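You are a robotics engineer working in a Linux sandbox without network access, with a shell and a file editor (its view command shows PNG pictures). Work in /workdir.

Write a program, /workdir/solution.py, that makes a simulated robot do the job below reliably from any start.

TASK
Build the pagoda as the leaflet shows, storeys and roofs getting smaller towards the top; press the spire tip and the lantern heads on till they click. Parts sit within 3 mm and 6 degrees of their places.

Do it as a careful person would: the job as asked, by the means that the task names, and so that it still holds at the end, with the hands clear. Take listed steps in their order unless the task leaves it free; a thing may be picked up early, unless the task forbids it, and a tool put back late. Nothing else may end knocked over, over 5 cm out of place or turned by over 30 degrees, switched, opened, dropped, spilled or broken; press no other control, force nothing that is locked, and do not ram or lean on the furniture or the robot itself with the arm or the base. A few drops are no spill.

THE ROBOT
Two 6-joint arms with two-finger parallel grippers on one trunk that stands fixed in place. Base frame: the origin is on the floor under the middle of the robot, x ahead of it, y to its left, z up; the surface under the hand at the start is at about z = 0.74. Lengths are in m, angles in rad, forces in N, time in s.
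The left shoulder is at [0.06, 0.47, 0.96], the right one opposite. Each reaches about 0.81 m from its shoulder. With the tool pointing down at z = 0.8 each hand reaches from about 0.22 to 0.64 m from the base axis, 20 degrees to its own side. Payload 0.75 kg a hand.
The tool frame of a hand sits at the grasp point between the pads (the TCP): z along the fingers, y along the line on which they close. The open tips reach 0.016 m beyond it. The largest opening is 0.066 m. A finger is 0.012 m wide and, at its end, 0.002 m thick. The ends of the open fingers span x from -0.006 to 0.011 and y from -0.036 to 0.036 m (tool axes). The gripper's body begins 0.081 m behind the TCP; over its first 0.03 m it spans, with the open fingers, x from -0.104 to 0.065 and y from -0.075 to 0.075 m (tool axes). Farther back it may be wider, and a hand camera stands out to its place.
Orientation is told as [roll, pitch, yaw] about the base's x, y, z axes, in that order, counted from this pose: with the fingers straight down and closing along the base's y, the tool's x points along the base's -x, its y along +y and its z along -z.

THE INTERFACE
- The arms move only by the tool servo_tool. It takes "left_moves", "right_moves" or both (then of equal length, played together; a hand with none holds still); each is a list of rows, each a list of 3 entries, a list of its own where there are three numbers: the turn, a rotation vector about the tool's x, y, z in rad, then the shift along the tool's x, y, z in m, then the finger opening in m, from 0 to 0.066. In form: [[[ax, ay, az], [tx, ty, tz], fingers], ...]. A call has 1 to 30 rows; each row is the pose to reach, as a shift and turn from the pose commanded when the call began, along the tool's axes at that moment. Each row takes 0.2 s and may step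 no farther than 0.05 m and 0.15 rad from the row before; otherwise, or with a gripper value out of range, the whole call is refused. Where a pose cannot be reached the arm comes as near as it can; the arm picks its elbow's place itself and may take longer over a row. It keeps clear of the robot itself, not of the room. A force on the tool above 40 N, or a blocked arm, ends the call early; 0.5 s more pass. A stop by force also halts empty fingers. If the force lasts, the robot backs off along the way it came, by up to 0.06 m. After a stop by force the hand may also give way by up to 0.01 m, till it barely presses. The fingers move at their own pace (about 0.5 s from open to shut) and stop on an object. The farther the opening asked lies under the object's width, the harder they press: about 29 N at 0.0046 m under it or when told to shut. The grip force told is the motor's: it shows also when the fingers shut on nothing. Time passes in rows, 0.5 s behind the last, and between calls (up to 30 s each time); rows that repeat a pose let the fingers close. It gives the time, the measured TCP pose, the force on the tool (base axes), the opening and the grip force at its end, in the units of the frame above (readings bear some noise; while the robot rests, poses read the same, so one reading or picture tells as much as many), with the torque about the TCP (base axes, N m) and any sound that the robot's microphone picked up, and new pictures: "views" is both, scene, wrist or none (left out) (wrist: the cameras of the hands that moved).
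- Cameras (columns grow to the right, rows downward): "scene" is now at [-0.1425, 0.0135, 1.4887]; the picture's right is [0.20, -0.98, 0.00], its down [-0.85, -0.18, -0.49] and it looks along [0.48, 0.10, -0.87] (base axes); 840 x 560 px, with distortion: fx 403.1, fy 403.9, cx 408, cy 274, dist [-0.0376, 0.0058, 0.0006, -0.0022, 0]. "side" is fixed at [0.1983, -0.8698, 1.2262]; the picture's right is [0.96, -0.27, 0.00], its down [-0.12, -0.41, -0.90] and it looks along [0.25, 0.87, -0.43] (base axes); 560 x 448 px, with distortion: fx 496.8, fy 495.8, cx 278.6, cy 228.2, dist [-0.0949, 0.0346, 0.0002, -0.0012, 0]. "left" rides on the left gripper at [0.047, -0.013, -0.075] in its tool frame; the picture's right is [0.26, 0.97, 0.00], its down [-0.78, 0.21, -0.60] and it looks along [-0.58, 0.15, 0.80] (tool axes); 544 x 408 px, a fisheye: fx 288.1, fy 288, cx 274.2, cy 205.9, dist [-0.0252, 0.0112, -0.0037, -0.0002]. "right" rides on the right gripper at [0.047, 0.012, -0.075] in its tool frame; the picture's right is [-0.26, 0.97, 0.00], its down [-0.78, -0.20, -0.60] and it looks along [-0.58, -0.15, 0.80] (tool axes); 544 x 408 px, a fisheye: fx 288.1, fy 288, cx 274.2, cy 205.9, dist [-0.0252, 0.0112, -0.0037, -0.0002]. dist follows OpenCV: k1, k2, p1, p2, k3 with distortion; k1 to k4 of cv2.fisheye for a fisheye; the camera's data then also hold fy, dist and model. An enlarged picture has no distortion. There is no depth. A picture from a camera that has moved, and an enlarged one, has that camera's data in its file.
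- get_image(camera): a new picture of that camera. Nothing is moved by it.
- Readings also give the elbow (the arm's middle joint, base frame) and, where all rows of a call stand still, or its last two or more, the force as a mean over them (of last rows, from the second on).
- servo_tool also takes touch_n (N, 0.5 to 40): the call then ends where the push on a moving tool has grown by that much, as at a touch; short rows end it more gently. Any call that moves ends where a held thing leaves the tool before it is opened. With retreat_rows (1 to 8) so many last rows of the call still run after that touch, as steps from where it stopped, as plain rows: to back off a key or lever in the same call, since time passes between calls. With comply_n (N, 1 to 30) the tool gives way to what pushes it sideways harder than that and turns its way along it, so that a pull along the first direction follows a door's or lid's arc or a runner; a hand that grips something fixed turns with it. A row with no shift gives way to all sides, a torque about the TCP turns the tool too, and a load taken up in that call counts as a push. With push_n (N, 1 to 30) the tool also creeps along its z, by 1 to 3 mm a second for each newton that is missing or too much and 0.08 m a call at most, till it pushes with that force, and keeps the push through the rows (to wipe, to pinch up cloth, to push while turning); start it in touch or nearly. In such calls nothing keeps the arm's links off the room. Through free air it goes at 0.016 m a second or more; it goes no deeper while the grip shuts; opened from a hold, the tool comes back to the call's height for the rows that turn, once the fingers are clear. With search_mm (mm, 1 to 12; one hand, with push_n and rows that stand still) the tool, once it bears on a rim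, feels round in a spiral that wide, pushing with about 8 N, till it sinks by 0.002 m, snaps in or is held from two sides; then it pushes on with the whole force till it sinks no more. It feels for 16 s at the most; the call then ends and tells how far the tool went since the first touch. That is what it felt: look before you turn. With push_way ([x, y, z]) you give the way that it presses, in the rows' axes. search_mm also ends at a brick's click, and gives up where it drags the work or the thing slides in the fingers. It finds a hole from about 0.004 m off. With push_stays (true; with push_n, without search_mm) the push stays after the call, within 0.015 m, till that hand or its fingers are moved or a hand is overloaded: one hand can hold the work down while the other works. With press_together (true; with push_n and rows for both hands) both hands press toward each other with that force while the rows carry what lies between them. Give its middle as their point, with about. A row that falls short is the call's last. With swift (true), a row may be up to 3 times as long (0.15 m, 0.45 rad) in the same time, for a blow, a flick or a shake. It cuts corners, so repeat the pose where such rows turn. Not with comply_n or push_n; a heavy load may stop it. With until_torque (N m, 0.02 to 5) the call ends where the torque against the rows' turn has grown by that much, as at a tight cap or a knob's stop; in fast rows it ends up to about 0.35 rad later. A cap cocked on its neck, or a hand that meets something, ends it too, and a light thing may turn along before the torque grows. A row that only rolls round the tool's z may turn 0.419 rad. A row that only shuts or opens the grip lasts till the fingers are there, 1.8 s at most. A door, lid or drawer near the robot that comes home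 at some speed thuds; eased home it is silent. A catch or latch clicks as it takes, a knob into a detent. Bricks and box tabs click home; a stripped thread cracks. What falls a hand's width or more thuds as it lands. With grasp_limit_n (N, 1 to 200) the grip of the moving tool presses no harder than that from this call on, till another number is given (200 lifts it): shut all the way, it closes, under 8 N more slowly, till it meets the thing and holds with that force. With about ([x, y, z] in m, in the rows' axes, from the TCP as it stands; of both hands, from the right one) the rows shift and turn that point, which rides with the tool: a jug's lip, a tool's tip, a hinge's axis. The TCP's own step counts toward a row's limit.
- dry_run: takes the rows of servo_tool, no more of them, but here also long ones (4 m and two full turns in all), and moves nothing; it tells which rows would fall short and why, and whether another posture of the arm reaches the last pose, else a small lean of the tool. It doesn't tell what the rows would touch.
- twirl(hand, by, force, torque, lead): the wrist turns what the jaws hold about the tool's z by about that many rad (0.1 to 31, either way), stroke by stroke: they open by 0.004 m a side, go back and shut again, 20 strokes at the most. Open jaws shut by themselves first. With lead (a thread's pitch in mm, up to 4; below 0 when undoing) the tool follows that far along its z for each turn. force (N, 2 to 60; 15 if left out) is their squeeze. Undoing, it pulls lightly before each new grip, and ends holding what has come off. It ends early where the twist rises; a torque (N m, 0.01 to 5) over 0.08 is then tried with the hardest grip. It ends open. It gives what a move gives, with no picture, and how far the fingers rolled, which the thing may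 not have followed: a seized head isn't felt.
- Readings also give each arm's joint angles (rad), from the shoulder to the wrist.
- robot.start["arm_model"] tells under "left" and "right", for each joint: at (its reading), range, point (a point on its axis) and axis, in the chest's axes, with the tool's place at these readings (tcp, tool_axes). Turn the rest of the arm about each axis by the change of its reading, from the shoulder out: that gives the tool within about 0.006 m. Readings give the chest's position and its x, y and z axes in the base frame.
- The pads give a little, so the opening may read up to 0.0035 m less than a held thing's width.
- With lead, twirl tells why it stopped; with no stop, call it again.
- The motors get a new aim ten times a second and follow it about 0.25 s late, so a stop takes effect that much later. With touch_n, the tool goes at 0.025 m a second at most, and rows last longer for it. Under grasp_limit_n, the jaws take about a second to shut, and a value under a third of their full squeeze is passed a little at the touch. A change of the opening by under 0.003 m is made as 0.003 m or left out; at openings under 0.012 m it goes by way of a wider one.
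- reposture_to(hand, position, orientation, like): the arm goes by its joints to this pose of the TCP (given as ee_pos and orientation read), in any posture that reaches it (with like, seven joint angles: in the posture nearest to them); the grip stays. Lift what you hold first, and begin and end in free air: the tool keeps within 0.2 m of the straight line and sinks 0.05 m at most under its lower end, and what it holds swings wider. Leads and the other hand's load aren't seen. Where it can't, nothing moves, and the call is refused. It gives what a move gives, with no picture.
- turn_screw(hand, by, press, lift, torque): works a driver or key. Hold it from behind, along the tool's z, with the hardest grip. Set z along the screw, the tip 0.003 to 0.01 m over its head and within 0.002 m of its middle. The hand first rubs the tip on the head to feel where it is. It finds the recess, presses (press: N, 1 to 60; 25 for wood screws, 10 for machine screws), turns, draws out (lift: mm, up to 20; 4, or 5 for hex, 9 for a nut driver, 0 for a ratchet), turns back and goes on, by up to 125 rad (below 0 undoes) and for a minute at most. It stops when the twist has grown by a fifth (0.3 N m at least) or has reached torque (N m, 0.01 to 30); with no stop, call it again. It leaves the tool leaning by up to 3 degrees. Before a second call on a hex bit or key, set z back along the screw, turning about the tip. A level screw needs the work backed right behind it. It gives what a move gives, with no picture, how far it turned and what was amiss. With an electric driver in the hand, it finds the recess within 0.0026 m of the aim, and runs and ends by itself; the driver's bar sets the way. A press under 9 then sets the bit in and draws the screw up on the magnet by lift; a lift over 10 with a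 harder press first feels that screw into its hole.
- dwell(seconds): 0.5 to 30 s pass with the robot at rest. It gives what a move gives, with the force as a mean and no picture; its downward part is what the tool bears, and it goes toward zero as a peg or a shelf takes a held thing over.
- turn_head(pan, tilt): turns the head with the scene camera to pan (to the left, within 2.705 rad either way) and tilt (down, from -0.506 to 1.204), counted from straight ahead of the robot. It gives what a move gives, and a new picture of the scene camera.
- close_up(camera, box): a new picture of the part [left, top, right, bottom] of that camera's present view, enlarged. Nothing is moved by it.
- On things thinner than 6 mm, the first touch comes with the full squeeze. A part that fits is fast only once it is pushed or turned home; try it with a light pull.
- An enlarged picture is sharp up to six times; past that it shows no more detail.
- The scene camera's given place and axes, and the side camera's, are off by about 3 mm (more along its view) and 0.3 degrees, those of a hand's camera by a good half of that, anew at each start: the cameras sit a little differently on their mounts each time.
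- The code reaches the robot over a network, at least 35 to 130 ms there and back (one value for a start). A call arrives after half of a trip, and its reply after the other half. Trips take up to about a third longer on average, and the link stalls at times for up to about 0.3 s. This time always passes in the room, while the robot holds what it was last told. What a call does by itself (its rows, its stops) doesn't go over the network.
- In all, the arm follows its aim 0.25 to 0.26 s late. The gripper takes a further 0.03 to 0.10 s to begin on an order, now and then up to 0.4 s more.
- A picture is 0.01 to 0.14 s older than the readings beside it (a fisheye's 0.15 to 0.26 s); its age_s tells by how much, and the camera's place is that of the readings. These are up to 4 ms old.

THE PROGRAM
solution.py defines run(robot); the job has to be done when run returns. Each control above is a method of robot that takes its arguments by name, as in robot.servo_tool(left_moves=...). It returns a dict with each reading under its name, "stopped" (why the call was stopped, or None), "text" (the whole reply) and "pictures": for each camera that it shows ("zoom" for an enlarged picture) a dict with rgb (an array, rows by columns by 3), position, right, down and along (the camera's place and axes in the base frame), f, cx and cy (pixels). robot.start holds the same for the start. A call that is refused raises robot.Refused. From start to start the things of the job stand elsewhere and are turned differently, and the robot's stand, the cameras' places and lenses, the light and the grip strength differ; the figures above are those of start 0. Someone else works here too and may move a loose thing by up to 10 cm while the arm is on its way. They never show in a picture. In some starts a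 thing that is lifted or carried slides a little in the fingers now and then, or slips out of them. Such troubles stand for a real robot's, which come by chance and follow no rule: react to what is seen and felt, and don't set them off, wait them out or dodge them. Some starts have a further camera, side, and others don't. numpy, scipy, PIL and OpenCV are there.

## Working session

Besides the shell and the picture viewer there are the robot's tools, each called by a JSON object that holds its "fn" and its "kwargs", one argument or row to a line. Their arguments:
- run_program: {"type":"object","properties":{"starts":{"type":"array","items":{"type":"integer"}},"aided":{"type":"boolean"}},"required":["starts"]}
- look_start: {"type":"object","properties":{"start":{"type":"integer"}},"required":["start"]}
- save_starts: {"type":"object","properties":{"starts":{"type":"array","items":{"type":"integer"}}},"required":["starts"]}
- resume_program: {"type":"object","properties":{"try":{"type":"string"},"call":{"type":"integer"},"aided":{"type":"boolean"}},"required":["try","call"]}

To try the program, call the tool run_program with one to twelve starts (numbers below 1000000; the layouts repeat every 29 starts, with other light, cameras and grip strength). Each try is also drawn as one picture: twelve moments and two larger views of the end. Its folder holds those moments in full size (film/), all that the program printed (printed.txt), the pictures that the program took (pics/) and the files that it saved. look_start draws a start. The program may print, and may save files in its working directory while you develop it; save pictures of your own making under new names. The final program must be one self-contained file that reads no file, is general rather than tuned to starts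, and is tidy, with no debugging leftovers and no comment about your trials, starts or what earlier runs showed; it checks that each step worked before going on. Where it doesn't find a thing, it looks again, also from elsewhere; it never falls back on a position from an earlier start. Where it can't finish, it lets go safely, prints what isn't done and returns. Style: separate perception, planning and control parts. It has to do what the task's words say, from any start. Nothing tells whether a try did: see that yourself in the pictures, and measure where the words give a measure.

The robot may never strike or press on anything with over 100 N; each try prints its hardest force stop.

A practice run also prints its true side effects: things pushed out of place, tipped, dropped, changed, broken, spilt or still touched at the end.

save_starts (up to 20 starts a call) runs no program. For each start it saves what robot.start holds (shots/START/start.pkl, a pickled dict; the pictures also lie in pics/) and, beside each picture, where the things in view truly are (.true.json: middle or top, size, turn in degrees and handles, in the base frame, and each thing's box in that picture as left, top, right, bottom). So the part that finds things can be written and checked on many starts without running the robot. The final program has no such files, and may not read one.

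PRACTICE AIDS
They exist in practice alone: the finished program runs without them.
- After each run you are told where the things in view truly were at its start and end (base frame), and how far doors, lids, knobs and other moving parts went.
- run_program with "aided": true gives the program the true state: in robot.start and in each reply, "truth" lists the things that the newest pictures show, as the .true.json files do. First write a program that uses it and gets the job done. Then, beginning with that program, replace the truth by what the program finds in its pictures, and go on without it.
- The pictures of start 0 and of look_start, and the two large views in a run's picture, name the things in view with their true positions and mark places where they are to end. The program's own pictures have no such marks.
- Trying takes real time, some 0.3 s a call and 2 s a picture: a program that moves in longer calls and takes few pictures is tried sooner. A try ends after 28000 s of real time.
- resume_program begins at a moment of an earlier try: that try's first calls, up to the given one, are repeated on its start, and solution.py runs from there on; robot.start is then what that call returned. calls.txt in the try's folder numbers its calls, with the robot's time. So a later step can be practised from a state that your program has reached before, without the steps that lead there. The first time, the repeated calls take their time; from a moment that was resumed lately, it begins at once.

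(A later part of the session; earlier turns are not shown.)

```bash
cd /workdir; cat src/s6_job.py
```

```text
# ======================================================================================================
# The job
# ======================================================================================================

EVERYTHING = sum(SEARCH_ORDER, ())
MOST_FAILURES = 8


def leeway(kind, across, upright):
    """How exactly a part is to be placed, along and about the base's axes."""
    return np.array([across * MM, across * MM, upright * MM, DEG, DEG, (4 if kind.folds == ROUND else 0.5) * DEG])


class Builder:
    """Works through the leaflet: finds each part, brings it to its seat, and checks that it sits."""

    def __init__(self, robot):
        self.rig = Rig(robot)
        self.world, self.arms, self.steps = self.rig.world, self.rig.arms, leaflet_steps()
        self.failures = {step.part: 0 for step in self.steps}
        self.tried, self.checked, self.waiting = set(), set(), {}
        self.unsure, self.skew = False, 0.0

    def build(self):
        self.attempt(self.begin)
        for _ in range(200):
            step = self.next_step()
            if step is None:
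                self.attempt(self.recover)
                if self.next_step() is None:
                    break
            elif not self.attempt(self.advance, step):
                self.failures[step.part] += 1
            if self.unsure or self.rig.thudded:
                self.attempt(self.recover)

    def attempt(self, action, *arguments):
        try:
            action(*arguments)
        except Trouble as trouble:
            print(f"Trouble: {trouble}.")
            self.unsure = True
            return False
        return True

    def done(self, step):
        return self.world.mounted(step.part) and step.part in self.checked

    def next_step(self):
        """The first step that is neither done, nor given up, nor behind one that was."""
        blocked = set()
        for step in self.steps:
            if not self.done(step):
                if self.failures[step.part] < MOST_FAILURES and step.support not in blocked:
                    return step
                blocked |= {step.part, step.support} - {"base"}
        return None

    def finish(self):
        """Lets go of what is still held, clears the hands away and tells how the job stands."""
        for side in SIDES:
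            self.attempt(self.let_go, side)
            self.attempt(self.park, side)
        undone = [step.part for step in self.steps if not self.done(step)]
        print("Not done: " + ", ".join(undone) + "." if undone else "The pagoda is built.")

    # ---- Looking ----

    def begin(self):
        for side in SIDES:
            self.world.calibrate(self.rig.views[side])
            self.arms[side].relax()
            self.park(side)
        picture = self.rig.call("turn_head", pan=0.15, tilt=0.9)["pictures"]["scene"]
        self.world.belief.local["scene"] = given_pose(picture)
        self.rig.views["scene"] = View("scene", picture)
        self.world.find_table(self.rig.views["scene"])
        self.world.detect(self.rig.views["scene"], ["base", "leaflet"])
        self.survey()

    def park(self, side):
        """Takes an arm out of the way; one that holds a part waits over the place it took it from."""
        goal = self.waiting[side] if self.world.held(side) else PARKED[side]
        if abs(self.world.joints(side) - goal).max() > 0.15:
            self.arms[side].travel(goal)

    def survey(self):
        """Checks all things in an enlarged picture of the table, and searches for those that have gone."""
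        world = self.world
        (near, right), (far, left) = world.table
        corners = np.array([[x, y, TABLE] for x in (near, min(far, near + 0.65)) for y in (right, left)])
        view = self.rig.close_up("scene", corners, 3, 2)
        if "base" in world.things and not world.observe(view, "base", doubtful=True):
            world.relocate_base(view)
        for _ in range(6):
            gone = self.forget(world.update(view)[1])
            for step in self.steps:
                if step.part in self.tried - world.things and {"base", step.support} <= world.things:
                    if world.suppose(view, step.part, raised(seat_pose(world, step), 0.003)):
                        self.judge(step)
            if not gone:
                break
        world.detect(view, EVERYTHING, (0, 1, 2))
        self.unsure = self.rig.thudded = False

    def forget(self, missing):
        """Drops the missing things from the world, but none that is held or bears another."""
        bearing = {step.support for step in self.steps if self.world.mounted(step.part)}
        gone = missing - bearing - {"base"} - {self.world.held(side) for side in SIDES}
        self.world.things -= gone
        self.checked -= gone
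        return gone

    def recover(self):
        for side, arm in self.arms.items():
            name = self.world.held(side)
            arm.relax()
            if name and not self.holds(side, name):
                self.world.belief.attach(name, None)
                self.world.things.remove(name)
                arm.fingers(kind_of(name).width)
            self.park(side)
        self.survey()

    def search(self, step):
        """Looks for a part from above with the hands' cameras, on its seat as well as on the table."""
        world, name = self.world, step.part
        around = world.pose(name if name in world.belief.slot else "scene")[:3, 3]
        for side, tool in lookouts(world, around)[:12]:
            self.park(SIDES[side == "left"])
            self.arms[side].grip = 0.066
            self.arms[side].travel(inverse(side, tool))
            view = self.rig.picture(side)
            world.update(view)
            world.detect(view, [name, "base"], (0, 1, 2))
            if {name, "base"} <= world.things:
                return
        world.mirages.clear()
        raise Trouble(f"the {name} can't be found")

    def look(self, side, *needed):
        world = self.world
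        seen, missing = world.update(self.rig.picture(side), doubtful=needed)
        self.unsure |= any(world.loose(name) and name not in FIXTURES for name in missing)
        for name in sorted(set(needed) - seen):
            if world.loose(name) and name != "base":
                world.dismiss(name)
            raise Trouble(f"the {name} isn't where it was")

    def look_closely(self, side, name, below):
        """An enlarged look at a small part and at what lies under it."""
        shape, pose = kind_of(name).shape, self.world.pose(name)
        if shape.radius < 0.035:
            points = np.vstack([apply(raised(pose, -drop), shape.corners) for drop in (0, below)])
            self.world.update(self.rig.close_up(side, points))

    def holds(self, side, name):
        return -0.004 < self.world.opening[side] - kind_of(name).width < 0.002 + 0.04 * abs(self.skew)

    # ---- Handling ----

    def advance(self, step):
        """Does the next thing that brings a part nearer to its seat."""
        world, name = self.world, step.part
        self.rig.task = name
        for side in SIDES:
            if world.held(side) not in (None, name):
                return self.let_go(side)
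        if not {name, "base"} <= world.things:
            return self.search(step)
        if world.mounted(name):
            return self.press_home(step)
        route = plan(world, self.steps, step, regrip=bool(self.skew) or self.failures[name] % 3 == 2)
        if route is None:
            if world.loose(name):
                world.dismiss(name)
            raise Trouble(f"no grip brings the {name} to its seat")
        return self.follow(route)

    def follow(self, route):
        take, put, last = route.first_leg()
        self.park(SIDES[put.side == "left"])
        if take:
            return self.pick(route.name, take, route.skew)
        return self.mount(route.step, put) if last else self.put_down(route.name, put)

    def pick(self, name, hold, skew):
        world, arm, kind = self.world, self.arms[hold.side], kind_of(name)
        grip = invert(world.pose(name)) @ hold.pose @ hold.grip

        def tool(back):
            return world.pose(name) @ grip @ shift(z=-back)

        back = standoff(kind, grip)
        arm.grip = hold.opening
        arm.travel(inverse(arm.side, tool(back)))
        for _ in range(3):
            self.look(arm.side, name)
            if norm(arm.error(tool(back), PINCH)[:3]) < 0.008:
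                break
            arm.line(tool(back))
        above = back - 0.026
        arm.line(tool(above + 0.008))
        self.look(arm.side, name)
        arm.approach(tool(above), PINCH, tool(0)[:3, 2], leeway(kind, 1.0, 2.0))
        for _ in range(3):
            arm.step(arm.reading_for(tool(0)))
            if (abs(arm.error(tool(0), PINCH)) < leeway(kind, 1.5, 1.2) * [1, 1, 1, 2, 2, 3]).all():
                break
        arm.relax()
        arm.fingers(*np.arange(hold.opening - 0.004, kind.width - 0.005, -0.004), 0, 0)
        self.skew = skew
        if not self.holds(arm.side, name):
            self.skew = 0.0
            arm.fingers(hold.opening)
            arm.line(tool(back))
            raise Trouble(f"the fingers didn't close on the {name}")
        world.grasp(arm.side, name, grip)
        self.rig.clicked.discard(name)
        self.waiting[arm.side] = inverse(arm.side, raised(arm.tool, HOVER))
        arm.line(raised(arm.tool, HOVER))
        if skew:
            world.belief.loosen(name, world.on_floor(name, 3, 3, 1, 2, 2, abs(skew) / DEG))
            self.look(arm.side, name)

    def release(self, arm, name, opening):
        grip, self.skew = invert(self.world.belief.local[name]), 0.0
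        arm.relax()
        self.world.belief.attach(name, None)
        arm.fingers(*np.arange(self.world.opening[arm.side] + 0.001, opening, 0.004), opening)
        arm.line(arm.tool @ shift(z=-standoff(kind_of(name), grip)), stride=0.006)

    def let_go(self, side):
        """Sets a held part down on a free place or, failing that, where it was taken from."""
        arm, name = self.arms[side], self.world.held(side)
        for step in self.steps:
            if step.part == name:
                route = Route(self.world, step, aside=True, regrip=True)
                if route.legs and self.attempt(self.follow, route) or not self.world.held(side):
                    return
                self.park(side)
                arm.lower(raised(arm.tool, -2 * HOVER), PINCH, TOUCH)
                self.release(arm, name, min(kind_of(name).width + 0.008, 0.066))

    def put_down(self, name, hold):
        world, arm = self.world, self.arms[hold.side]
        pose = hold.pose @ hold.grip @ world.belief.local[name]

        def tool(height):
            return raised(pose, height) @ invert(world.belief.local[name])

        arm.travel(inverse(arm.side, tool(HOVER)))
        self.look(arm.side, name)
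        arm.line(tool(0.007))
        arm.lower(tool(-0.008), PINCH, TOUCH)
        self.release(arm, name, hold.opening)
        world.rest_on_floor(name)
        self.look(arm.side, name)

    def mount(self, step, hold):
        """Sets the held part into or onto its seat and lets go."""
        world, arm, name, kind = self.world, self.arms[hold.side], step.part, kind_of(step.part)
        turn = hold.grip @ world.belief.local[name]

        def tool(height, attempt=0):
            aside = 0.45 * MM * np.sqrt(attempt) * np.array([np.cos(2.4 * attempt), np.sin(2.4 * attempt)])
            return shift(*aside, height) @ seat_pose(world, step) @ turn @ invert(world.belief.local[name])

        hover = step.depth + 0.02
        arm.travel(inverse(arm.side, viewpoint(world, self.rig.views[arm.side], tool(hover), step.support)))
        self.look(arm.side, name, step.support)
        self.look_closely(arm.side, step.support, 0)
        arm.line(tool(hover), tool(step.depth + 0.01))
        self.tried.add(name)
        for attempt in range(8):
            self.look(arm.side, name)
            self.look_closely(arm.side, name, 0.02)
            foot = world.belief.local[name][:3, 3]
            if attempt and step.clicks:
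                # A part that may be on its pin stays low: lifted farther, it would pull its support out.
                arm.step(arm.reading_for(tool(step.depth + 0.002, attempt)))
            else:
                arm.approach(tool(step.depth + (0.0045 if step.clicks else 0.002), attempt), foot, -UP,
                             leeway(kind, 0.4, 1))
            height = arm.lower(tool(-0.004, attempt), foot, 7, 0.003 if step.clicks else 0.004) - 0.004
            if height < step.depth - (0.002 if step.clicks else 0.004):
                break
            arm.step(arm.reading_for(raised(arm.tool, 0.004 if step.clicks else 0.008)))
        else:
            raise Trouble(f"the {name} doesn't go on")
        if step.clicks:
            self.attempt(arm.press, tool(MM, attempt), foot, SLIPPING)
        self.release(arm, name, hold.opening)
        self.check_seat(arm.side, step)

    def check_seat(self, side, step):
        world, name = self.world, step.part
        world.belief.attach(name, "base")
        if name in self.rig.clicked:
            world.belief.local[name] = invert(world.pose("base")) @ seat_pose(world, step)
        world.belief.loosen(name, spread(1, 1, 1 if name in self.rig.clicked else 2, 3, 3, 1))
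        self.look(side, name)
        self.look_closely(side, name, 0)
        self.judge(step)
        if not world.mounted(name):
            raise Trouble(f"the {name} doesn't sit right")

    def judge(self, step):
        """Takes a part as seated, as still to be pressed, or as one that has to be set in anew."""
        world, name, clicked = self.world, step.part, step.part in self.rig.clicked
        pose = invert(seat_pose(world, step)) @ world.pose(name)
        aside, height, tilt = norm(pose[:2, 3]), pose[2, 3], np.arccos(min(pose[2, 2], 1))
        share = 0.75 if self.failures[name] < 2 else 1.0
        if max(aside / 0.003, height / 0.004, tilt / (6 * DEG)) < share and (clicked or not step.clicks):
            folds = kind_of(name).folds
            yaw = np.arctan2(pose[1, 0], pose[0, 0])
            yaw = yaw if folds == ROUND else np.round(yaw * folds / (2 * np.pi)) * 2 * np.pi / folds
            world.seat(name, step.support, step.seat @ spin(2, yaw))
            self.checked.add(name)
        elif not (step.clicks and (clicked or (aside < 0.012 and -0.004 < height < step.depth and tilt < 22 * DEG))):
            world.belief.attach(name, None)

    def press_home(self, step):
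        """Takes the knob of a part on its pin between the fingertips, which sets it straight, and presses on it."""
        world, name = self.world, step.part
        holds = pressing_holds(world, step)
        if not holds:
            raise Trouble(f"no hand can press on the {name}")
        hold = holds[self.failures[name] // 2 % len(holds)]
        arm = self.arms[hold.side]

        def tool(height):
            return raised(pressing_pose(world, step), height) @ hold.grip

        self.park(SIDES[hold.side == "left"])
        arm.grip = hold.opening
        arm.travel(inverse(arm.side, tool(0.022)))
        self.look(arm.side, name)
        self.look_closely(arm.side, name, 0.01)
        arm.line(tool(0.009))
        arm.approach(tool(0), FINGERTIPS, -UP, leeway(kind_of(name), 0.6, 1))
        arm.relax()
        arm.fingers(0.016, 0.011, 0.0065, 0.0065)
        self.attempt(arm.press, shift(*seat_pose(world, step)[:3, 3] - 0.003 * UP) @ hold.grip, FINGERTIPS, HARDEST)
        arm.relax()
        arm.fingers(0.011, 0.015, hold.opening)
        arm.line(raised(arm.tool, 0.025), stride=0.006)
        self.check_seat(arm.side, step)
        if name not in self.checked:
            raise Trouble(f"the {name} " + ("leans" if name in self.rig.clicked else "didn't click"))


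def run(robot):
    builder = Builder(robot)
    try:
        builder.build()
    finally:
        builder.finish()
```

```bash
cd /workdir; cat src/s3_world.py
```

```text
FIXTURES = ("leaflet", "roof tray", "parts tray")
# Things are searched for in this order, each group among what the groups before it leave unexplained.
SEARCH_ORDER = (("base",), ("leaflet",), ("roof tray", "parts tray"), tuple(f"roof {n}" for n in range(1, 6)),
                tuple(f"storey {n}" for n in range(1, 6)), ("spire", "ring 1", "ring 2", "ring 3", "tip"),
                ("stairs", "head 1", "head 2", "post 1", "post 2"))
WORK_AREA = np.array([[0.15, -0.8], [1.0, 1.1]])
SHARP = 1.5 / MM  # pixels per metre from which small parts show well
JOINT_ERROR = np.diag((np.array([0.7, 0.7, 0.9, 1.5, 2.0, 4.5]) * DEG) ** 2)
TOOL_ERROR = spread(1.2, 1.2, 1.2, 0.3, 0.3, 0.3)
PINCH, FINGERTIPS = np.array([[3.6, 0, 11], [3.6, 0, 15.5]]) * MM
FOREARM_SHAPE = Shape().solid(rectangle(90, 90, -30), rectangle(90, 90, 330))


def kind_of(name):
    return KINDS.get(name) or KINDS[name.rsplit(" ", 1)[0]]


class World:
    """What is known of the arms, the cameras and the things on the table, and how pictures change it."""

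    def __init__(self, cameras):
        self.belief = Belief()
        self.things, self.mirages, self.table = set(), [], WORK_AREA
        self.opening, self.hands, self.last_seen_from = {}, {}, {}
        self.belief.put("scene", None, np.eye(4), spread(3, 3, 4, 0.3, 0.3, 0.3))
        for side, (tool, camera) in cameras.items():
            self.belief.put(f"{side} arm", None, tool, JOINT_ERROR)
            self.belief.put(f"{side} hand", f"{side} arm", np.eye(4), TOOL_ERROR)
            self.belief.put(side, f"{side} hand", invert(tool) @ camera, spread(1.2, 1.2, 2, 0.15, 0.15, 0.15))
            self.last_seen_from[side] = tool
        self.pose = self.belief.pose

    def read_arm(self, side, q, opening):
        self.belief.read_joints(side, q)
        if abs(opening - self.opening.get(side, -1)) > 0.2 * MM:
            self.opening[side], self.hands[side] = opening, hand_shape(opening)

    def joints(self, side):
        return inverse(side, self.pose(f"{side} hand"))

    def age_arms(self):
        """What is known of a hand's error holds only near the posture it was learnt in."""
        for side in SIDES:
            tool = forward(side, self.belief.readings[side])
            way = untwist(invert(self.last_seen_from[side]) @ tool)
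            distance = norm(way[:3]) + 0.1 * norm(way[3:])
            if distance > 0.3 * MM:
                self.belief.fade(f"{side} hand", np.exp(-(distance / 0.25) ** 2 / 2 - 0.003), TOOL_ERROR)
                self.last_seen_from[side] = tool

    def held(self, side):
        return next((name for name in self.things if self.belief.parent[name] == f"{side} hand"), None)

    def mounted(self, name):
        return name in self.things and self.belief.parent[name] == "base"

    def loose(self, name):
        return name in self.things and self.belief.parent[name] is None

    def dismiss(self, name):
        """A close look has shown that a thing isn't there, whatever the head camera makes of that place."""
        self.things.remove(name)
        self.mirages.append((kind_of(name), spot(self.pose(name), kind_of(name).shape.centre)))

    def grasp(self, side, name, grip):
        """The fingers have closed on a part: it is now between their middles and square to them."""
        hand = f"{side} hand"
        self.belief.attach(name, hand)
        off = untwist(invert(grip @ shift(*PINCH)) @ invert(self.belief.local[name]) @ shift(*PINCH))
        centred = invert(grip @ shift(*PINCH) @ twist(off * [1, 0, 1, 0, 1, 0]) @ shift(*-PINCH))
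        self.belief.loosen(name, self.in_hand(name, 0.3, 3, 0.3, 3, 1, 3))
        self.belief.constrain(hand, name, centred, self.in_hand(name, 30, 0.25, 30, 0.7, 30, 0.5))

    def in_hand(self, name, *deviations):
        """Covariance of a held part from deviations in the tool's axes, about the fingertips."""
        carry = adjoint(invert(self.belief.local[name]) @ shift(*PINCH))
        return carry @ spread(*deviations) @ carry.T

    def on_floor(self, name, *deviations):
        """Covariance of a part from deviations in the base's axes."""
        carry = adjoint(invert(self.pose(name)) @ shift(*self.pose(name)[:3, 3]))
        return carry @ spread(*deviations) @ carry.T

    def rest_on_floor(self, name):
        """A part that was let go has sunk into its nearest rest."""
        pose, kind = self.pose(name), kind_of(name)
        rest = max(kind.rests, key=lambda each: -abs(each[2, 2] - pose[2, 2]))
        if abs(rest[2, 2]) < 0.9:
            pose = pose @ spin(2, np.arctan2(-pose[2, 1], -pose[2, 0]))
        footing = pose @ invert(rest)
        height = self.floor(footing[None, :2, 3])[0]
        self.set_down(name, shift(*footing[:2, 3], height) @ spin(2, np.arctan2(footing[1, 0], footing[0, 0])), rest)

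    def seat(self, name, support, seat):
        """A part that was let go has sunk into its seat."""
        self.belief.attach(name, "base")
        self.belief.local[name] = invert(self.pose("base")) @ self.pose(support) @ seat
        self.belief.loosen(name, spread(5, 5, 5, 5, 5, 5))
        self.belief.constrain(support, name, seat, spread(0.3, 0.3, 0.4, 0.4, 0.4, 1))
        self.belief.loosen("base", spread(0.3, 0.3, 0, 0, 0, 0.2))

    def relocate_base(self, view):
        """Searches for a base that was moved; what stands on it has gone along."""
        carried = {name for name in self.things if self.mounted(name)}
        self.things -= carried | {"base"}
        self.detect(view, ["base"])
        self.things |= carried | {"base"}

    def floor(self, places):
        """Height of the table, a tray or the base at places (x, y)."""
        points = np.c_[places, np.zeros(len(places))]
        height = np.full(len(places), TABLE)
        for name, half, y, z in (("roof tray", (170, 135), 0, 6), ("parts tray", (160, 130), 0, 6),
                                 ("base", (83, 88), 0, 14), ("base", (42, 42), 25, 30)):
            if name in self.things:
                local = apply(invert(self.pose(name)), points + TABLE * UP)[:, :2] / MM - [0, y]
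                height[(abs(local) < half).all(1)] = TABLE + z * MM
        return height

    def screens(self, view, point, radius, skip=()):
        """The shapes that may hide a ball given in the camera's axes, with their poses and margins."""
        to_camera = invert(self.pose(view.camera))
        found = [(kind_of(name).shape, to_camera @ self.pose(name), -0.8 * MM)
                 for name in sorted(self.things) if name not in skip]
        for side in SIDES:
            own = side == view.camera
            found.append((self.hands[side], to_camera @ self.pose(f"{side} hand"), (0.5 if own else 2.5) * MM))
            found += [] if own else [(FOREARM_SHAPE, to_camera @ frame, 0.0)
                                     for frame in links(side, self.joints(side))[1:3]]
        near = []
        for shape, pose, grow in found:
            centre = spot(pose, shape.centre)
            along = np.clip(centre @ point / (point @ point), 0, 1)
            if norm(centre - along * point) < shape.radius + radius:
                near.append((shape, pose, grow))
        return near

    @contextlib.contextmanager
    def imagining(self, side, tool):
        """For a moment, believes the hand to be elsewhere."""
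        real = self.belief.local[f"{side} arm"]
        self.belief.local[f"{side} arm"] = tool @ invert(self.belief.local[f"{side} hand"])
        yield
        self.belief.local[f"{side} arm"] = real

    @contextlib.contextmanager
    def without(self, names):
        """For a moment, believes these things to be gone."""
        real = self.things
        self.things = real - set(names)
        yield
        self.things = real

    def outline(self, view, name):
        shape, pose = kind_of(name).shape, invert(self.pose(view.camera)) @ self.pose(name)
        return Outline(view, shape, pose, self.screens(view, spot(pose, shape.centre), shape.radius, [name]))

    def calibrate(self, view):
        """Finds where a hand's camera sits, from the open fingers in its picture."""
        side = view.camera
        pose, jacobian = self.belief.relative(side, f"{side} hand")
        cov = jacobian @ self.belief.cov @ jacobian.T + spread(0.15, 0.15, 0.15, 0.03, 0.03, 0.03)
        match = best_match(view, self.hands[side], pose, cov, [])
        if match and match.support > 0.25:
            self.belief.absorb(jacobian, cov, untwist(invert(pose) @ match.pose), match.information)

    def match(self, view, name, doubt=0.0):
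        """Looks for a thing near where it is believed to be; doubt widens the search.

        The thinner a thing is, the less its size in the picture is trusted to tell its distance.
        """
        shape = kind_of(name).shape
        pose, jacobian = self.belief.relative(view.camera, name)
        depth = np.r_[spot(pose, shape.centre) @ pose[:3, :3] * 0.08 * MM / shape.corners[:, 0].max(), 0, 0, 0]
        cov = (jacobian @ self.belief.cov @ jacobian.T + spread(0.12, 0.12, 0.12, 0.1, 0.1, 0.1)
               + np.outer(depth, depth) + doubt)
        screens = self.screens(view, spot(pose, shape.centre), shape.radius, [name])
        return best_match(view, shape, pose, cov, screens), pose, jacobian, cov

    def observe(self, view, name, least=0.4, doubtful=False):
        """Updates the belief from one thing in a picture. Returns the match, or None if it isn't convincing.

        A doubtful thing may have been nudged or have slid in the fingers, so it is also looked for farther off.
        """
        self.age_arms()
        match, pose, jacobian, cov = self.match(view, name)
        if doubtful:
            parent = self.belief.parent[name] or ""
            doubt = (self.in_hand(name, 3, 0.5, 3, 2, 8, 1) if parent.endswith("hand") else
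                     self.on_floor(name, 3, 3, 2, 6, 6, 2) if parent else self.on_floor(name, 4, 4, 0.3, 0.5, 0.5, 5))
            wider = self.match(view, name, doubt)
            if wider[0] and wider[0].support > max(least, match.support + 0.08 if match else 0):
                self.belief.loosen(name, doubt)
                match, pose, jacobian, cov = wider
        if match is None or match.support < least or match.surprise > 60:
            return None
        self.belief.absorb(jacobian, cov, untwist(invert(pose) @ match.pose), match.information)
        return match

    def update(self, view, doubtful=()):
        """Observes the things that a picture should show. Returns those it shows, and those plainly missing.

        A false fit of the first thing would spoil all others, so a poor outcome is tried anew with another first.
        """
        self.age_arms()
        outlines = {name: self.outline(view, name) for name in sorted(self.things)}
        weights = {name: len(outline) * min(outline.scale.mean() / SHARP, 1) ** 3
                   for name, outline in outlines.items() if len(outline) >= 12}
        names, best = sorted(weights, key=lambda name: -weights[name]), (-np.inf, self.belief.saved(), {})
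        for first in names[:4]:
            before = self.belief.saved()
            matches = {name: self.observe(view, name, doubtful=name in doubtful)
                       for name in dict.fromkeys([first, *names])}
            quality = sum(weights[name] * match.support for name, match in matches.items() if match)
            if quality > 1.02 * best[0]:
                best = quality, self.belief.saved(), matches
            self.belief.restore(before)
            if quality > 0.7 * sum(weights.values()):
                break
        self.belief.restore(best[1])
        seen = {name for name, match in best[2].items() if match}
        return seen, {name for name in set(names) - seen if outlines[name].scale.mean() > 0.75 * SHARP
                      and len(outlines[name]) > max(25, 0.6 * outlines[name].total)}

    def suppose(self, view, name, pose):
        """Tries whether a thing that has gone stands on the base at about this pose."""
        self.belief.put(name, "base", invert(self.pose("base")) @ pose, spread(2, 2, 3, 5, 5, 3))
        if self.observe(view, name, 0.6):
            self.things.add(name)
        return name in self.things

    def set_down(self, name, footing, rest):
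        """Enters a thing that rests on the floor at footing, known only roughly along the floor."""
        self.belief.put(name, None, footing @ rest, kind_of(name).looseness(rest, 8))
        self.things.add(name)

    def floor_grid(self, view, step, height=0.0):
        """A grid of places over the table, where the picture shows them, and whether it does."""
        places = np.stack(np.meshgrid(*[np.arange(a, b, step) for a, b in self.table.T]), -1)
        points = np.c_[places.reshape(-1, 2), self.floor(places.reshape(-1, 2)) + height]
        seen = apply(invert(self.pose(view.camera)), points).reshape(*places.shape[:2], 3)
        return places, view.pixels(seen), view.shows(seen)

    def find_table(self, view):
        """The table is the largest patch of the colour that prevails in front of the robot."""
        places, pixels, shown = self.floor_grid(view, 0.005)
        hues, light = lookup(view.hues(), pixels), lookup(view.rgb, pixels).mean(-1)
        near = shown & (abs(places - [0.5, 0.15]) < [0.18, 0.55]).all(-1) & (light > 40)
        samples = hues[near][::20]
        wood = samples[(norm(samples[:, None] - samples, axis=-1) < 0.09).sum(1).argmax()]
        alike = shown & (norm(hues - wood, axis=-1) < 0.16)
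        alike &= light > 0.55 * np.median(light[alike])
        labels = cv2.connectedComponents(cv2.morphologyEx(alike.astype(np.uint8), cv2.MORPH_OPEN, np.ones((3, 3))))[1]
        top = labels == np.bincount(labels[labels > 0]).argmax()
        xs, ys = places[0, top.sum(0) > 0.1 * top.sum(0).max(), 0], places[top.sum(1) > 0.1 * top.sum(1).max(), 0, 1]
        self.table = np.array([[xs.min(), ys.min()], [xs.max(), ys.max()]])

    def colour_cast(self, view, hues, free):
        """How the hues of this picture differ from the nominal ones, judged by the bare table and trays."""
        places, pixels, shown = self.floor_grid(view, 0.01)
        shown &= lookup(free, pixels) > 0
        raised = self.floor(places[shown]) > TABLE
        casts = lookup(hues, pixels)[shown] - np.where(raised[:, None], HUES["tray"][:2], HUES["wood"][:2])
        casts = casts[::1 + len(casts) // 600]
        agreeing = norm(casts[:, None] - casts, axis=-1) < 0.07
        return casts[agreeing[agreeing.sum(1).argmax()]].mean(0) if len(casts) else np.zeros(2)

    def colour_seeds(self, view, kind, like, free, count):
        """Places on the floor where the picture has a patch of the kind's colour that nothing known explains."""
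        radius = kind.shape.radius
        height = spot(kind.rests[0], kind.shape.centre)[2]
        places, pixels, shown = self.floor_grid(view, np.clip(radius / 5, 0.003, 0.02), height)
        if not shown.any():
            return []
        distance = np.median(norm(np.c_[places[shown], np.full(shown.sum(), TABLE)] - self.pose(view.camera)[:3, 3],
                                  axis=1))
        width = 0.4 * radius * view.focal[0] / distance
        shrink = max(1.0, width / 4)
        small = cv2.resize(np.dstack([like, free]), None, fx=1 / shrink, fy=1 / shrink, interpolation=cv2.INTER_AREA)
        near, around = (lookup(cv2.GaussianBlur(small, (0, 0), k * width / shrink), pixels / shrink) for k in (1, 3))
        score = shown * (near[..., 0] - (radius < 0.04) * near[..., 1] * around[..., 0] / (around[..., 1] + 0.01))
        return peaks(places[score > 0.03], score[score > 0.03], 0.75 * radius, count)

    def edge_seeds(self, view, kind, rests, free, count):
        """Places on the floor where the picture has unexplained edges like those the kind would have there."""
        to_camera, height = invert(self.pose(view.camera)), self.pose(view.camera)[2, 3] - TABLE
        places, pixels, shown = self.floor_grid(view, 0.002, spot(kind.rests[0], kind.shape.centre)[2])
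        width = 1 + int(0.8 * kind.shape.radius * view.focal[0] / height)
        busy = lookup(cv2.blur(norm(view.grain(0), axis=2) * free, (width, width)) * free, pixels)[shown]
        busiest = np.argsort(-busy)[:min(30000, len(busy) // 3)]
        places, pixels = places[shown][busiest], pixels[shown][busiest]
        blocks, scores = places // (0.13 * height) @ [1, 1000], np.zeros(len(places))
        for block in np.unique(blocks):
            members = np.nonzero(blocks == block)[0]
            middle = members[norm(places[members] - places[members].mean(0), axis=1).argmin()]
            footing = to_camera @ shift(*places[middle], self.floor(places[None, middle])[0])
            for attitude in np.vstack([kind.headings(rest) @ rest for rest in rests]):
                outline = Outline(view, kind.shape, footing @ attitude, [])
                if len(outline) >= 10:
                    moved = outline.pixels + (pixels[members] - pixels[middle])[:, None]
                    support = outline.support(view, moved, 1.2 * MM * outline.scale.mean()) * lookup(free, moved)
                    scores[members] = np.maximum(scores[members], support.mean(1))
        return peaks(places[scores > 0.05], scores[scores > 0.05], 0.75 * kind.shape.radius, count)

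    def candidates(self, view, kind, like, seeds, rests, draws):
        """Fits of a kind at its seeds, as (score, footing, rest)."""
        shape, to_camera, found = kind.shape, invert(self.pose(view.camera)), []
        core = shape.centre + 0.7 * (shape.outline(np.array([1.0, 0, 0]))[0] - shape.centre)
        for place in seeds:
            footing = shift(*place, self.floor(place[None])[0] if shape.radius < 0.1 else TABLE)
            screens = self.screens(view, spot(to_camera @ footing, shape.centre), 1.5 * shape.radius)
            tries = []
            for rest in rests:
                cov = kind.looseness(rest, 0.24 * shape.radius / MM)
                for yaw in kind.headings(rest)[:1 if kind is KINDS["leaflet"] else None]:
                    tries += [(score, pose, blur, rest, cov) for score, pose, blur in
                              guesses(view, shape, to_camera @ footing @ yaw @ rest, cov, screens, 2, draws)]
            for _, pose, blur, rest, cov in sorted(tries, key=lambda entry: -entry[0])[:5]:
                match = refine(view, shape, pose, pose, cov, screens, blur)
                if match and match.visible > 0.4:
                    colour = lookup(like, view.pixels(apply(match.pose, core))[None]).mean()
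                    score = match.support * min(1.0, 0.3 + 2 * colour) * min(1.0, 0.4 + match.visible)
                    found.append((score, invert(to_camera) @ match.pose @ invert(rest), rest))
        return found

    def unexplained(self, view, names):
        """The pixels over the table that neither these things nor the hands fill."""
        mask = np.zeros(view.size[::-1], np.float32)

        def fill(points, value):
            points = points[view.shows(points, -view.size.max())]
            if len(points) > 2:
                cv2.fillConvexPoly(mask, cv2.convexHull(view.pixels(points).astype(np.int32)), value)

        places = self.floor_grid(view, 0.01)[0].reshape(-1, 2)
        fill(apply(invert(self.pose(view.camera)), np.c_[places, np.full(len(places), TABLE)]), 1)
        shapes = [(kind_of(name).shape, name) for name in names] + [(self.hands[s], f"{s} hand") for s in SIDES]
        for shape, node in shapes:
            for corners in shape.pieces:
                fill(apply(self.belief.relative(view.camera, node)[0], corners), 0)
        return mask

    def overlaps(self, kind, pose):
        """Whether a thing at this pose would stand inside another. Only slim things fit into the trays' holders."""
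        core = apply(pose, kind.shape.centre + 0.7 * (kind.shape.corners - kind.shape.centre))
        core = np.vstack([core, core.mean(0)])
        for name in self.things:
            local = apply(invert(self.pose(name)), core)
            if not name.endswith("tray"):
                if kind_of(name).shape.distance(local).min() < -1.5 * MM:
                    return True
            elif "tray" in kind.colours:
                if norm(local[-1, :2]) < 0.2:
                    return True
            elif name == "parts tray":
                if any(norm(local[-1, :2] / MM - [x, y]) < radius and kind.width / MM > 2 * bore
                       for x, y, radius, bore, _ in HOLDERS):
                    return True
        return False

    def detect_group(self, view, hues, missing, effort):
        """Enters the best fits for the missing things of one group; tells whether there was any."""
        free = self.unexplained(view, [name for name in self.things if not name.endswith("tray")
                                       and (name != "base" or effort < 2)])
        balanced, found, before = hues - self.colour_cast(view, hues, free).astype(np.float32), [], len(self.things)
        for kind in dict.fromkeys(map(kind_of, missing)):
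            like = likeness(balanced, kind.colours, 1.5 if effort else 1.0).astype(np.float32) * free
            rests = kind.rests if effort == 2 else kind.rests[:kind.usual]
            count = (3 if kind.shape.radius > 0.1 else 8 + len(missing)) * (2 if effort else 1)
            seeds = self.colour_seeds(view, kind, like, free, count)
            if kind.shape.radius < 0.03 and (effort or kind is KINDS["post"]):
                seeds += self.edge_seeds(view, kind, rests, free, count // 2)
            found += [(*entry, kind) for entry in self.candidates(view, kind, like, seeds, rests,
                                                                  3000 if effort == 1 else 1000)]
        found.sort(key=lambda entry: -entry[0])
        least = 0.45 if effort else 0.6
        for score, footing, rest, kind in found:
            name = next((name for name in missing if kind_of(name) is kind and name not in self.things), None)
            mirage = view.camera == "scene" and any(other is kind and norm(centre[:2] - footing[:2, 3]) < 0.01
                                                    for other, centre in self.mirages)
            if name and score > least and not mirage and not self.overlaps(kind, footing @ rest):
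                height = self.floor(footing[None, :2, 3])[0] if kind.shape.radius < 0.1 else TABLE
                yaw = np.arctan2(footing[1, 0], footing[0, 0])
                self.set_down(name, shift(*footing[:2, 3], height) @ spin(2, yaw), rest)
                self.observe(view, name, 0.2)
                least = max(least, 0.7 * score)
        return len(self.things) > before

    def detect(self, view, wanted, efforts=(0, 1)):
        """Searches a picture for things. Effort 1 takes colours less strictly; effort 2 also tries all rests."""
        hues = view.hues()
        for effort, group in itertools.product(efforts, SEARCH_ORDER):
            while missing := [name for name in group if name in wanted and name not in self.things]:
                if not self.detect_group(view, hues, missing, effort):
                    break
```

```bash
cd /workdir; cat src/s4_planning.py
```

```text
# ======================================================================================================
# Planning
# ======================================================================================================

HOVER = 0.035
FAR = 0.03
HOP_COST = 3.0
SKEWS = np.array([0, 10, -10, 20, -20, 30, -30]) * DEG
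SPARE = np.array([0.2, 0.05, 0.2, 0.2, 0.2, 0.2])
PARKED = {side: inverse(side, shift(0.1, 0.78 * sign, 1.1) @ spin(2, 1.45 * sign) @ TOOL_DOWN)
          for side, sign in zip(SIDES, (1, -1))}
FOREARM_BALLS = np.array([[0, 0, z, 0.045] for z in np.linspace(0, FOREARM, 6)])
ROBOT_BODY = Shape().solid(*[rectangle(500, 1300, z, x=-75) for z in (0, 835)])
for shoulder in SHOULDER.values():
    ROBOT_BODY.solid(*[rectangle(190, 190, z, y=shoulder[1] / MM, x=shoulder[0] / MM) for z in (835, 1000)])


@dataclass
class Step:
    """A step of the leaflet. The part engages `depth` above its seat on the support."""
    part: str
    support: str
    seat: np.ndarray
    depth: float
    clicks: bool


def leaflet_steps():
    def step(part, support, x, y, z, depth, clicks=False):
        return Step(part, support, shift(x * MM, y * MM, z * MM), depth * MM, clicks)

    steps = [step("stairs", "base", 0, -30.5, 6, 8)]
    steps += [step(f"post {n}", "base", x, -68, 6, 8) for n, x in ((1, -62), (2, 62))]
    steps += [step(f"head {n}", f"post {n}", 0, 0, 30, 9, True) for n in (1, 2)]
    for n in range(1, 6):
        steps.append(step(f"storey {n}", f"roof {n - 1}", 0, 0, 22, 10) if n > 1 else
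                     step("storey 1", "base", 0, 25, 30, 10))
        steps.append(step(f"roof {n}", f"storey {n}", 0, 0, 16, 8))
    steps.append(step("spire", "roof 5", 0, 0, 22, 16))
    steps += [step(f"ring {n}", "spire", 0, 0, 4 + 12 * n, 58 - 12 * n) for n in (1, 2, 3)]
    return steps + [step("tip", "spire", 0, 0, 52, 10, True)]


def raised(pose, height):
    return shift(z=height) @ pose


def standoff(kind, grips):
    """How far the tool has to draw back from a grip to be clear of the part."""
    return np.maximum(HOVER, 0.03 - apply(invert(grips), kind.shape.corners)[..., 2].min(-1))


def levelled(kind, pose):
    """A round part that lies, turned about its own axis so that its y axis is level."""
    if kind.folds < ROUND or abs(pose[2, 2]) > 0.9:
        return pose
    return pose @ spin(2, np.arctan2(pose[2, 1], pose[2, 0]))


def seat_pose(world, step):
    """Where a part is to end: on its support, and as near to its place on the base as the play allows."""
    seat, base = world.pose(step.support) @ step.seat, world.pose("base")
    yaw = np.arctan2(*(base[:3, :2].T @ seat[:3, 0])[::-1])
    if kind_of(step.part).folds == 4:
        seat = seat @ spin(2, -np.clip((yaw + np.pi / 4) % (np.pi / 2) - np.pi / 4, -0.6 * DEG, 0.6 * DEG))
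    return seat


def posture_cost(side, tools):
    """How awkward tool poses are for an arm; infinite where it can't take them."""
    q = inverse(side, tools)
    bend, lean = q[..., 2] - CRANK, np.arccos(np.clip(-tools[..., 2, 2], -1, 1))
    sight = np.arccos(np.clip(0.47 * tools[..., 2, 0] - 0.88 * tools[..., 2, 2], -1, 1))
    cost = ((lean / 0.7) ** 2 + (tools[..., 2, 1] / 0.15) ** 2 + (sight / 1.2) ** 4 + (0.5 / (bend + 1e-6)) ** 3
            + (q[..., 1] / 1.1) ** 12 + (q[..., 3] / 1.5) ** 2 + (0.35 / (q[..., 4] + 1e-6)) ** 2
            + (q[..., 5] / 2.7) ** 10)
    possible = (bend > 0.3) & (q[..., 4] > 0.25) & ((q > JOINT_LOW + SPARE) & (q < JOINT_HIGH - SPARE)).all(-1)
    return np.where(possible, cost, np.inf)


def gaps(world, side, q, probes, skip=(), extra=()):
    """For each posture, how far the arm keeps from the table and from each thing, the latter counted up to FAR."""
    frames = links(side, q)
    centres = np.concatenate([apply(frames[-1], probes[:, :3]), apply(frames[2], FOREARM_BALLS[:, :3])], 1)
    radii = np.broadcast_to(np.r_[probes[:, 3], FOREARM_BALLS[:, 3]], centres.shape[:2])
    found = [(centres[..., 2] - TABLE - radii).min(1)]
    things = [(kind_of(name).shape, world.pose(name)) for name in world.things if name not in skip]
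    low, high = (centres - radii[..., None]).min(0), (centres + radii[..., None]).max(0)
    for shape, pose in [*things, *extra, (ROBOT_BODY, np.eye(4))]:
        corners = apply(pose, shape.corners)
        close = np.maximum(corners.min(0) - high, low - corners.max(0)).max(-1) < FAR
        points, radius = centres[:, close], radii[:, close]
        gap = np.maximum(corners.min(0) - points, points - corners.max(0)).max(-1) - radius
        near = gap < FAR
        gap[near] = np.maximum(gap[near], shape.distance(apply(invert(pose), points[near])) - radius[near])
        found.append(gap.min(1, initial=FAR))
    return np.array(found).T


def cramp_cost(gap):
    """The cost of working at these gaps; infinite where the hand would touch something."""
    return np.where(gap > 0.6 * MM, (2 * MM / np.maximum(gap, 0.6 * MM)) ** 2, np.inf).sum(-1)


def carried_probes(world, side, opening):
    """Balls in the tool's axes that cover the hand and what it holds."""
    probes, name = hand_probes(opening), world.held(side)
    if name is None:
        return probes
    shape = kind_of(name).shape
    points = apply(world.belief.local[name], shape.points[::1 + len(shape.points) // 50])
    return np.vstack([probes, np.c_[points, np.full(len(points), MM)]])


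def densify(side, postures, stride, turn):
    """Adds postures in between, so that the tool's steps stay under a stride and a turn."""
    dense = [postures[0]]
    for a, b in zip(postures, postures[1:]):
        tools = forward(side, np.linspace(a, b, 9))
        steps = invert(tools[:-1]) @ tools[1:]
        angle = np.arccos(np.clip((np.trace(steps, axis1=1, axis2=2) - 2) / 2, -1, 1))
        count = np.ceil(8 * max(norm(steps[:, :3, 3], axis=1).max() / stride, angle.max() / turn, 1e-3))
        dense += list(np.linspace(a, b, int(count) + 1)[1:])
    return np.array(dense)


def transit(world, side, goal, opening):
    """Joint angles along a short way to the goal that keeps clear of everything; None if there is no such way."""
    start, chance = world.joints(side), np.random.default_rng(0)
    probes, skip = carried_probes(world, side, max(opening, world.opening[side])), [world.held(side)]

    def lifted(q, height):
        tool, via = forward(side, q), q.copy()
        via[:3] = inverse(side, raised(tool, max(0.0, height - tool[2, 3])))[:3]
        via[2] = max(via[2], CRANK + 0.3)
        via[4] = np.clip(q[4] + q[1] + q[2] - via[1] - via[2], 0.3, 2.0)
        return via

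    options = [[start, goal]]
    for height in np.arange(0.82, 1.2, 0.04):
        first, last = lifted(start, height), lifted(goal, height)
        options += [[start, first, goal], [start, last, goal], [start, first, last, goal]]
        for _ in range(12):
            middle = (first + last) / 2 + chance.normal(size=6) * [0.25, 0.3, 0.35, 0, 0.3, 0]
            options.append([start, first, np.clip(middle, [-2, -1.2, 0.5, -3, 0.3, -3], JOINT_HIGH - 0.2), last, goal])
    lengths = [norm(np.diff(option, axis=0) * [5, 5, 3, 1, 1, 0.3], axis=1).sum() + 0.1 * len(option)
               for option in options]
    best = -np.inf, None
    for index in np.argsort(lengths):
        path = densify(side, options[index], 0.012, 0.1)
        gap = gaps(world, side, path, probes, skip)
        gone = np.r_[0, np.cumsum(norm(np.diff(forward(side, path)[:, :3, 3], axis=0), axis=1))][:, None]
        wanted = np.minimum(gap[0] + 0.25 * gone, gap[-1] + 0.25 * (gone[-1] - gone)) - 2 * MM
        spare = (gap - np.minimum(wanted, np.r_[0.07, np.full(gap.shape[1] - 1, 0.025)])).min()
        if spare > best[0] and (gap > np.minimum(np.minimum(gap[0], gap[-1]) - 2 * MM, 2 * MM)).all():
            best = spare, np.array(options[index])
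        if spare >= 0:
            break
    return best[1]


def free_places(world, name, vacated):
    """Footings on the table and the trays with room for the part, where both arms come nearest."""
    cell, origin = 0.002, world.table[0]
    free = np.zeros(((world.table[1] - origin) / cell).astype(int)[::-1], np.uint8)
    free[8:-8, 8:-8] = 1
    for other in world.things - {vacated} - {world.held(side) for side in SIDES}:
        for piece in kind_of(other).shape.pieces[other.endswith("tray"):]:
            cells = (apply(world.pose(other), piece)[:, :2] - origin) / cell
            cv2.fillConvexPoly(free, cv2.convexHull(cells.round().astype(np.int32)), 0)
    room = cv2.distanceTransform(free, cv2.DIST_L2, 5) * cell - 0.9 * kind_of(name).shape.radius
    rows, columns = np.nonzero(room > 0.008)
    places = origin + cell * np.c_[columns, rows]
    merit = 2 * np.minimum(room[rows, columns], 0.03) - np.max([norm(places - at[:2], axis=1)
                                                                for at in SHOULDER.values()], 0)
    found = np.array(peaks(places, merit, 0.035, 40)).reshape(-1, 2)
    return np.array([shift(*place, z) for place, z in zip(found, world.floor(found))])


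@dataclass
class Hold:
    """A hand at a part: the part's pose, the tool's pose in the part's axes, and the opening to come and go with."""
    side: str
    pose: np.ndarray
    grip: np.ndarray
    opening: float


class Route:
    """The easiest way to bring a part to its seat: in one go, or putting it down on the way to change the grip.

    The states are the seat, the part's present pose and poses on the floor. Their costs for each hand and grip
    are first judged by the arm's posture alone; those on the best way are then checked for room, until all are.
    A route aside ends anywhere on the floor. With a skew, the part is taken as if it were turned by that much.
    """

    def __init__(self, world, step, aside=False, regrip=False, skew=0.0):
        name = self.name = step.part
        self.world, self.step, self.kind, self.aside, self.skew = world, step, kind_of(name), aside, skew
        holder = next((side for side in SIDES if world.held(side) == name), None)
        self.grips, self.extras = self.kind.grips, (24, 17, 11) if skew or regrip else (11, 6)
        if holder:
            self.grips = np.vstack([self.grips, [invert(world.belief.local[name])]])
        self.local = self.kind.turns @ self.grips[:, None]
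        centre = spot(world.pose(name), self.kind.shape.centre)
        here = shift(*centre) @ spin(2, skew) @ shift(*-centre) @ levelled(self.kind, world.pose(name))
        self.poses = np.array([here if aside else seat_pose(world, step), here])
        self.lifts, self.care = {0: step.depth + 0.02}, {0: 2.5 if step.clicks else 1.0}
        self.costs = np.vstack([self.posture_costs(pose[None], self.lifts.get(k, HOVER)).min(-1) * self.care.get(k, 1)
                                for k, pose in enumerate(self.poses)])
        self.holds = {}
        if holder:
            self.costs[0, :, -1] += 100 * regrip
            self.costs[1] = np.inf
            self.costs[1, SIDES.index(holder), -1], self.holds[1] = 0, None
        self.cost, self.legs = self.solve()
        if self.cost > 2 * HOP_COST and np.isfinite(self.costs[1]).any():
            self.add_stations()
            self.cost, self.legs = self.solve()

    def posture_costs(self, poses, lift):
        """Costs by pose, hand, grip and turn, for poses that differ only along the floor."""
        attitude = poses[0] @ self.local
        usable = (attitude[..., 2, 2] < 0.1) & (abs(attitude[..., 2, 1]) < 0.45)
        tools = poses[:, None] @ self.local[usable]
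        backed = tools.copy()
        backed[..., 3] -= tools[..., 2] * standoff(self.kind, self.local[usable])[:, None]
        costs = np.full((len(poses), 2) + usable.shape, np.inf, np.float32)
        for hand, side in enumerate(SIDES):
            costs[:, hand, usable] = np.max([posture_cost(side, each) for each in (tools, backed, raised(tools, lift))], 0)
        return costs

    def add_stations(self):
        footings = free_places(self.world, self.name, None if self.aside else self.name)
        for rest in self.kind.rests[:2] if len(footings) else ():
            upright = rest[2, 2] > 0.99
            if upright and self.name == "spire":
                continue
            poses = (footings[:, None] @ self.kind.headings(rest) @ rest).reshape(-1, 4, 4)
            self.poses = np.vstack([self.poses, poses])
            self.costs = np.vstack([self.costs, self.posture_costs(poses, HOVER).min(-1) + 1.5 * (not upright)])

    def check(self, state):
        """Adds the cost of cramped room to a state, and keeps the best turn and opening for each grip."""
        pose, lift = self.poses[state], self.lifts.get(state, HOVER)
        postures = self.posture_costs(pose[None], lift)[0] * self.care.get(state, 1)
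        openings = [min(self.kind.width + extra * MM, 0.066) for extra in self.extras]
        costs = np.stack([postures] * len(openings), -1)
        itself = self.kind.shape, self.world.pose(self.name) if state == 1 else pose
        for (hand, side), (k, opening) in itertools.product(enumerate(SIDES), enumerate(openings)):
            usable = postures[hand] < 12 * self.care.get(state, 1)
            costs[hand, ~usable, k] = np.inf
            if usable.any():
                gap = np.min([gaps(self.world, side, inverse(side, raised(pose @ self.local[usable], height)),
                                   hand_probes(opening), [self.name], [itself])
                              for height in (0, lift / 2)], 0)
                costs[hand, usable, k] += cramp_cost(gap)
                if state == 0 and self.kind.knob:
                    costs[hand, usable, k] += cramp_cost(gaps(self.world, side, inverse(side, pose @ self.local[usable]),
                                                              hand_probes(self.kind.width), [self.name]))
        costs = costs.reshape(2, len(self.grips), -1)
        self.costs[state] += costs.min(-1) - np.nan_to_num(postures.min(-1), posinf=0)
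        self.holds[state] = [[Hold(side, pose, self.local[grip, best // len(openings)], openings[best % len(openings)])
                              for grip, best in enumerate(costs[hand].argmin(-1))] for hand, side in enumerate(SIDES)]

    def solve(self):
        """The total cost, and the legs as (state from, state to, hand, grip)."""
        while True:
            costs = self.costs.reshape(len(self.costs), -1)
            ends = np.arange(len(costs)) > 1 if self.aside else np.arange(len(costs)) == 0
            ahead = [np.where(ends, 0, np.inf)]
            for _ in range(1 if self.aside else 3):
                ahead.append(np.where(ends, 0, (costs + (costs + ahead[-1][:, None]).min(0)).min(1) + HOP_COST))
                total, ahead[-1][1] = ahead[-1][1], np.inf
            if np.isinf(total):
                return total, []
            legs, state = [], 1
            for rest in ahead[-2::-1]:
                if not ends[state]:
                    target, grip = np.unravel_index((costs[state] + costs + rest[:, None]).argmin(), costs.shape)
                    legs.append((state, target, *divmod(grip, len(self.grips))))
                    state = target
            unchecked = {state for leg in legs for state in leg[:2]} - set(self.holds)
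            if not unchecked:
                return total, legs
            for state in unchecked:
                self.check(state)

    def first_leg(self):
        """How to take the part (None if it is held), how to put it down, and whether that is on its seat."""
        source, target, hand, grip = self.legs[0]
        return self.holds[source] and self.holds[source][hand][grip], self.holds[target][hand][grip], target == 0


def plan(world, steps, step, regrip):
    """The route for a step's part or, if another part is in its way, the route aside for that one; else None."""
    name, shape, seat = step.part, kind_of(step.part).shape, seat_pose(world, step)

    def distance(other, pose):
        return shape.distance(apply(invert(pose) @ world.pose(other.part), kind_of(other.part).shape.points)).min()

    def nearness(other):
        return min(distance(other, seat), distance(other, world.pose(name)))

    def first_route(wanted, **options):
        routes = (Route(world, wanted, skew=skew, **options) for skew in SKEWS[:None if world.loose(wanted.part) else 1])
        return next((route for route in routes if route.legs), None)

    loose = sorted((other for other in steps if other is not step and world.loose(other.part)), key=nearness)
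    near = [other for other in loose if nearness(other) < 0.12]
    for count in range(len(near) + 1):
        if all(distance(other, seat) > 2 * MM for other in near[count:]):
            with world.without(other.part for other in near[:count]):
                route = first_route(step, regrip=regrip)
            if route and count:
                return first_route(near[count - 1] if world.loose(name) else step, aside=True)
            if route:
                return route
    return None


def pressing_pose(world, step):
    """The upright pose that has its knob where the part has it."""
    knob = kind_of(step.part).knob * MM * UP
    return shift(*spot(world.pose(step.part), knob) - knob)


def pressing_holds(world, step):
    """Ways to set the fingertips on a part's knob. The best press straight, and close along the way it leans."""
    kind, pose, opening, found = kind_of(step.part), pressing_pose(world, step), 0.02, []
    aside = (pose - seat_pose(world, step))[:3, 3] * [1, 1, 0]
    for side in SIDES:
        heading = spin(2, np.arctan2(*(pose[:2, 3] - SHOULDER[side][:2])[::-1]))
        local = (heading @ kind.turns @ grips((kind.knob + 1,), 0)[:, None]).reshape(-1, 4, 4)
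        local = local[local[:, 2, 2] < -0.6]
        q = inverse(side, pose @ local)
        costs = (np.maximum(posture_cost(side, pose @ local), posture_cost(side, raised(pose @ local, 0.02)))
                 + (q[:, 3] / 0.3) ** 2 + (norm(np.cross(local[:, :3, 1], aside), axis=1) / (2 * MM)) ** 2
                 + cramp_cost(gaps(world, side, q, hand_probes(opening), [step.part])))
        found += [(cost, Hold(side, pose, grip, opening)) for cost, grip in zip(costs, local) if np.isfinite(cost)]
    return [hold for _, hold in sorted(found, key=lambda entry: entry[0])]


def lookouts(world, around):
    """Hands and tool poses for looking over the table from above, the nearest to a place first."""
    found = []
    for place in itertools.product(*[np.arange(low + 0.07, high, 0.17) for low, high in world.table.T]):
        options = []
        for side in SIDES:
            heading = shift(*place, TABLE) @ spin(2, np.arctan2(*(place - SHOULDER[side][:2])[::-1]))
            tools = (heading @ spin(2, np.array([[0], [np.pi / 2], [-np.pi / 2]])) @ spin(1, np.arange(-4, 3) * 0.2)
                     @ shift(z=0.14) @ TOOL_DOWN).reshape(-1, 4, 4)
            clear = gaps(world, side, inverse(side, tools), hand_probes(0.066)).min(1) > 0.02
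            options += [(cost, side, tool) for cost, tool in zip(posture_cost(side, tools[clear]), tools[clear])]
        cost, side, tool = min(options, key=lambda entry: entry[0], default=(np.inf, None, None))
        if np.isfinite(cost):
            found.append((norm(place - around[:2]), side, tool))
    return [entry[1:] for entry in sorted(found, key=lambda entry: entry[0])]


def viewpoint(world, view, tool, name):
    """A tool pose near this one from which the hand's camera sees as much of a thing as the load lets it."""
    side = view.camera
    tools = np.array([tool] + [shift(far * np.cos(angle), far * np.sin(angle), rise) @ tool
                               for far in (0.025, 0.05, 0.08, 0.11) for rise in (0, 0.03)
                               for angle in np.arange(8) * np.pi / 4])
    gap = gaps(world, side, inverse(side, tools), carried_probes(world, side, world.opening[side]),
               [world.held(side)]).min(1)
    tools = tools[(np.isfinite(posture_cost(side, tools)) & (gap > 0.012)) | (np.arange(len(tools)) == 0)]
    merits = []
    for candidate in tools:
        with world.imagining(side, candidate):
            outline = world.outline(view, name)
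        merits.append(min(len(outline) / outline.total, 0.7) - 3 * norm((candidate - tool)[:3, 3]))
    return tools[np.argmax(merits)]
```

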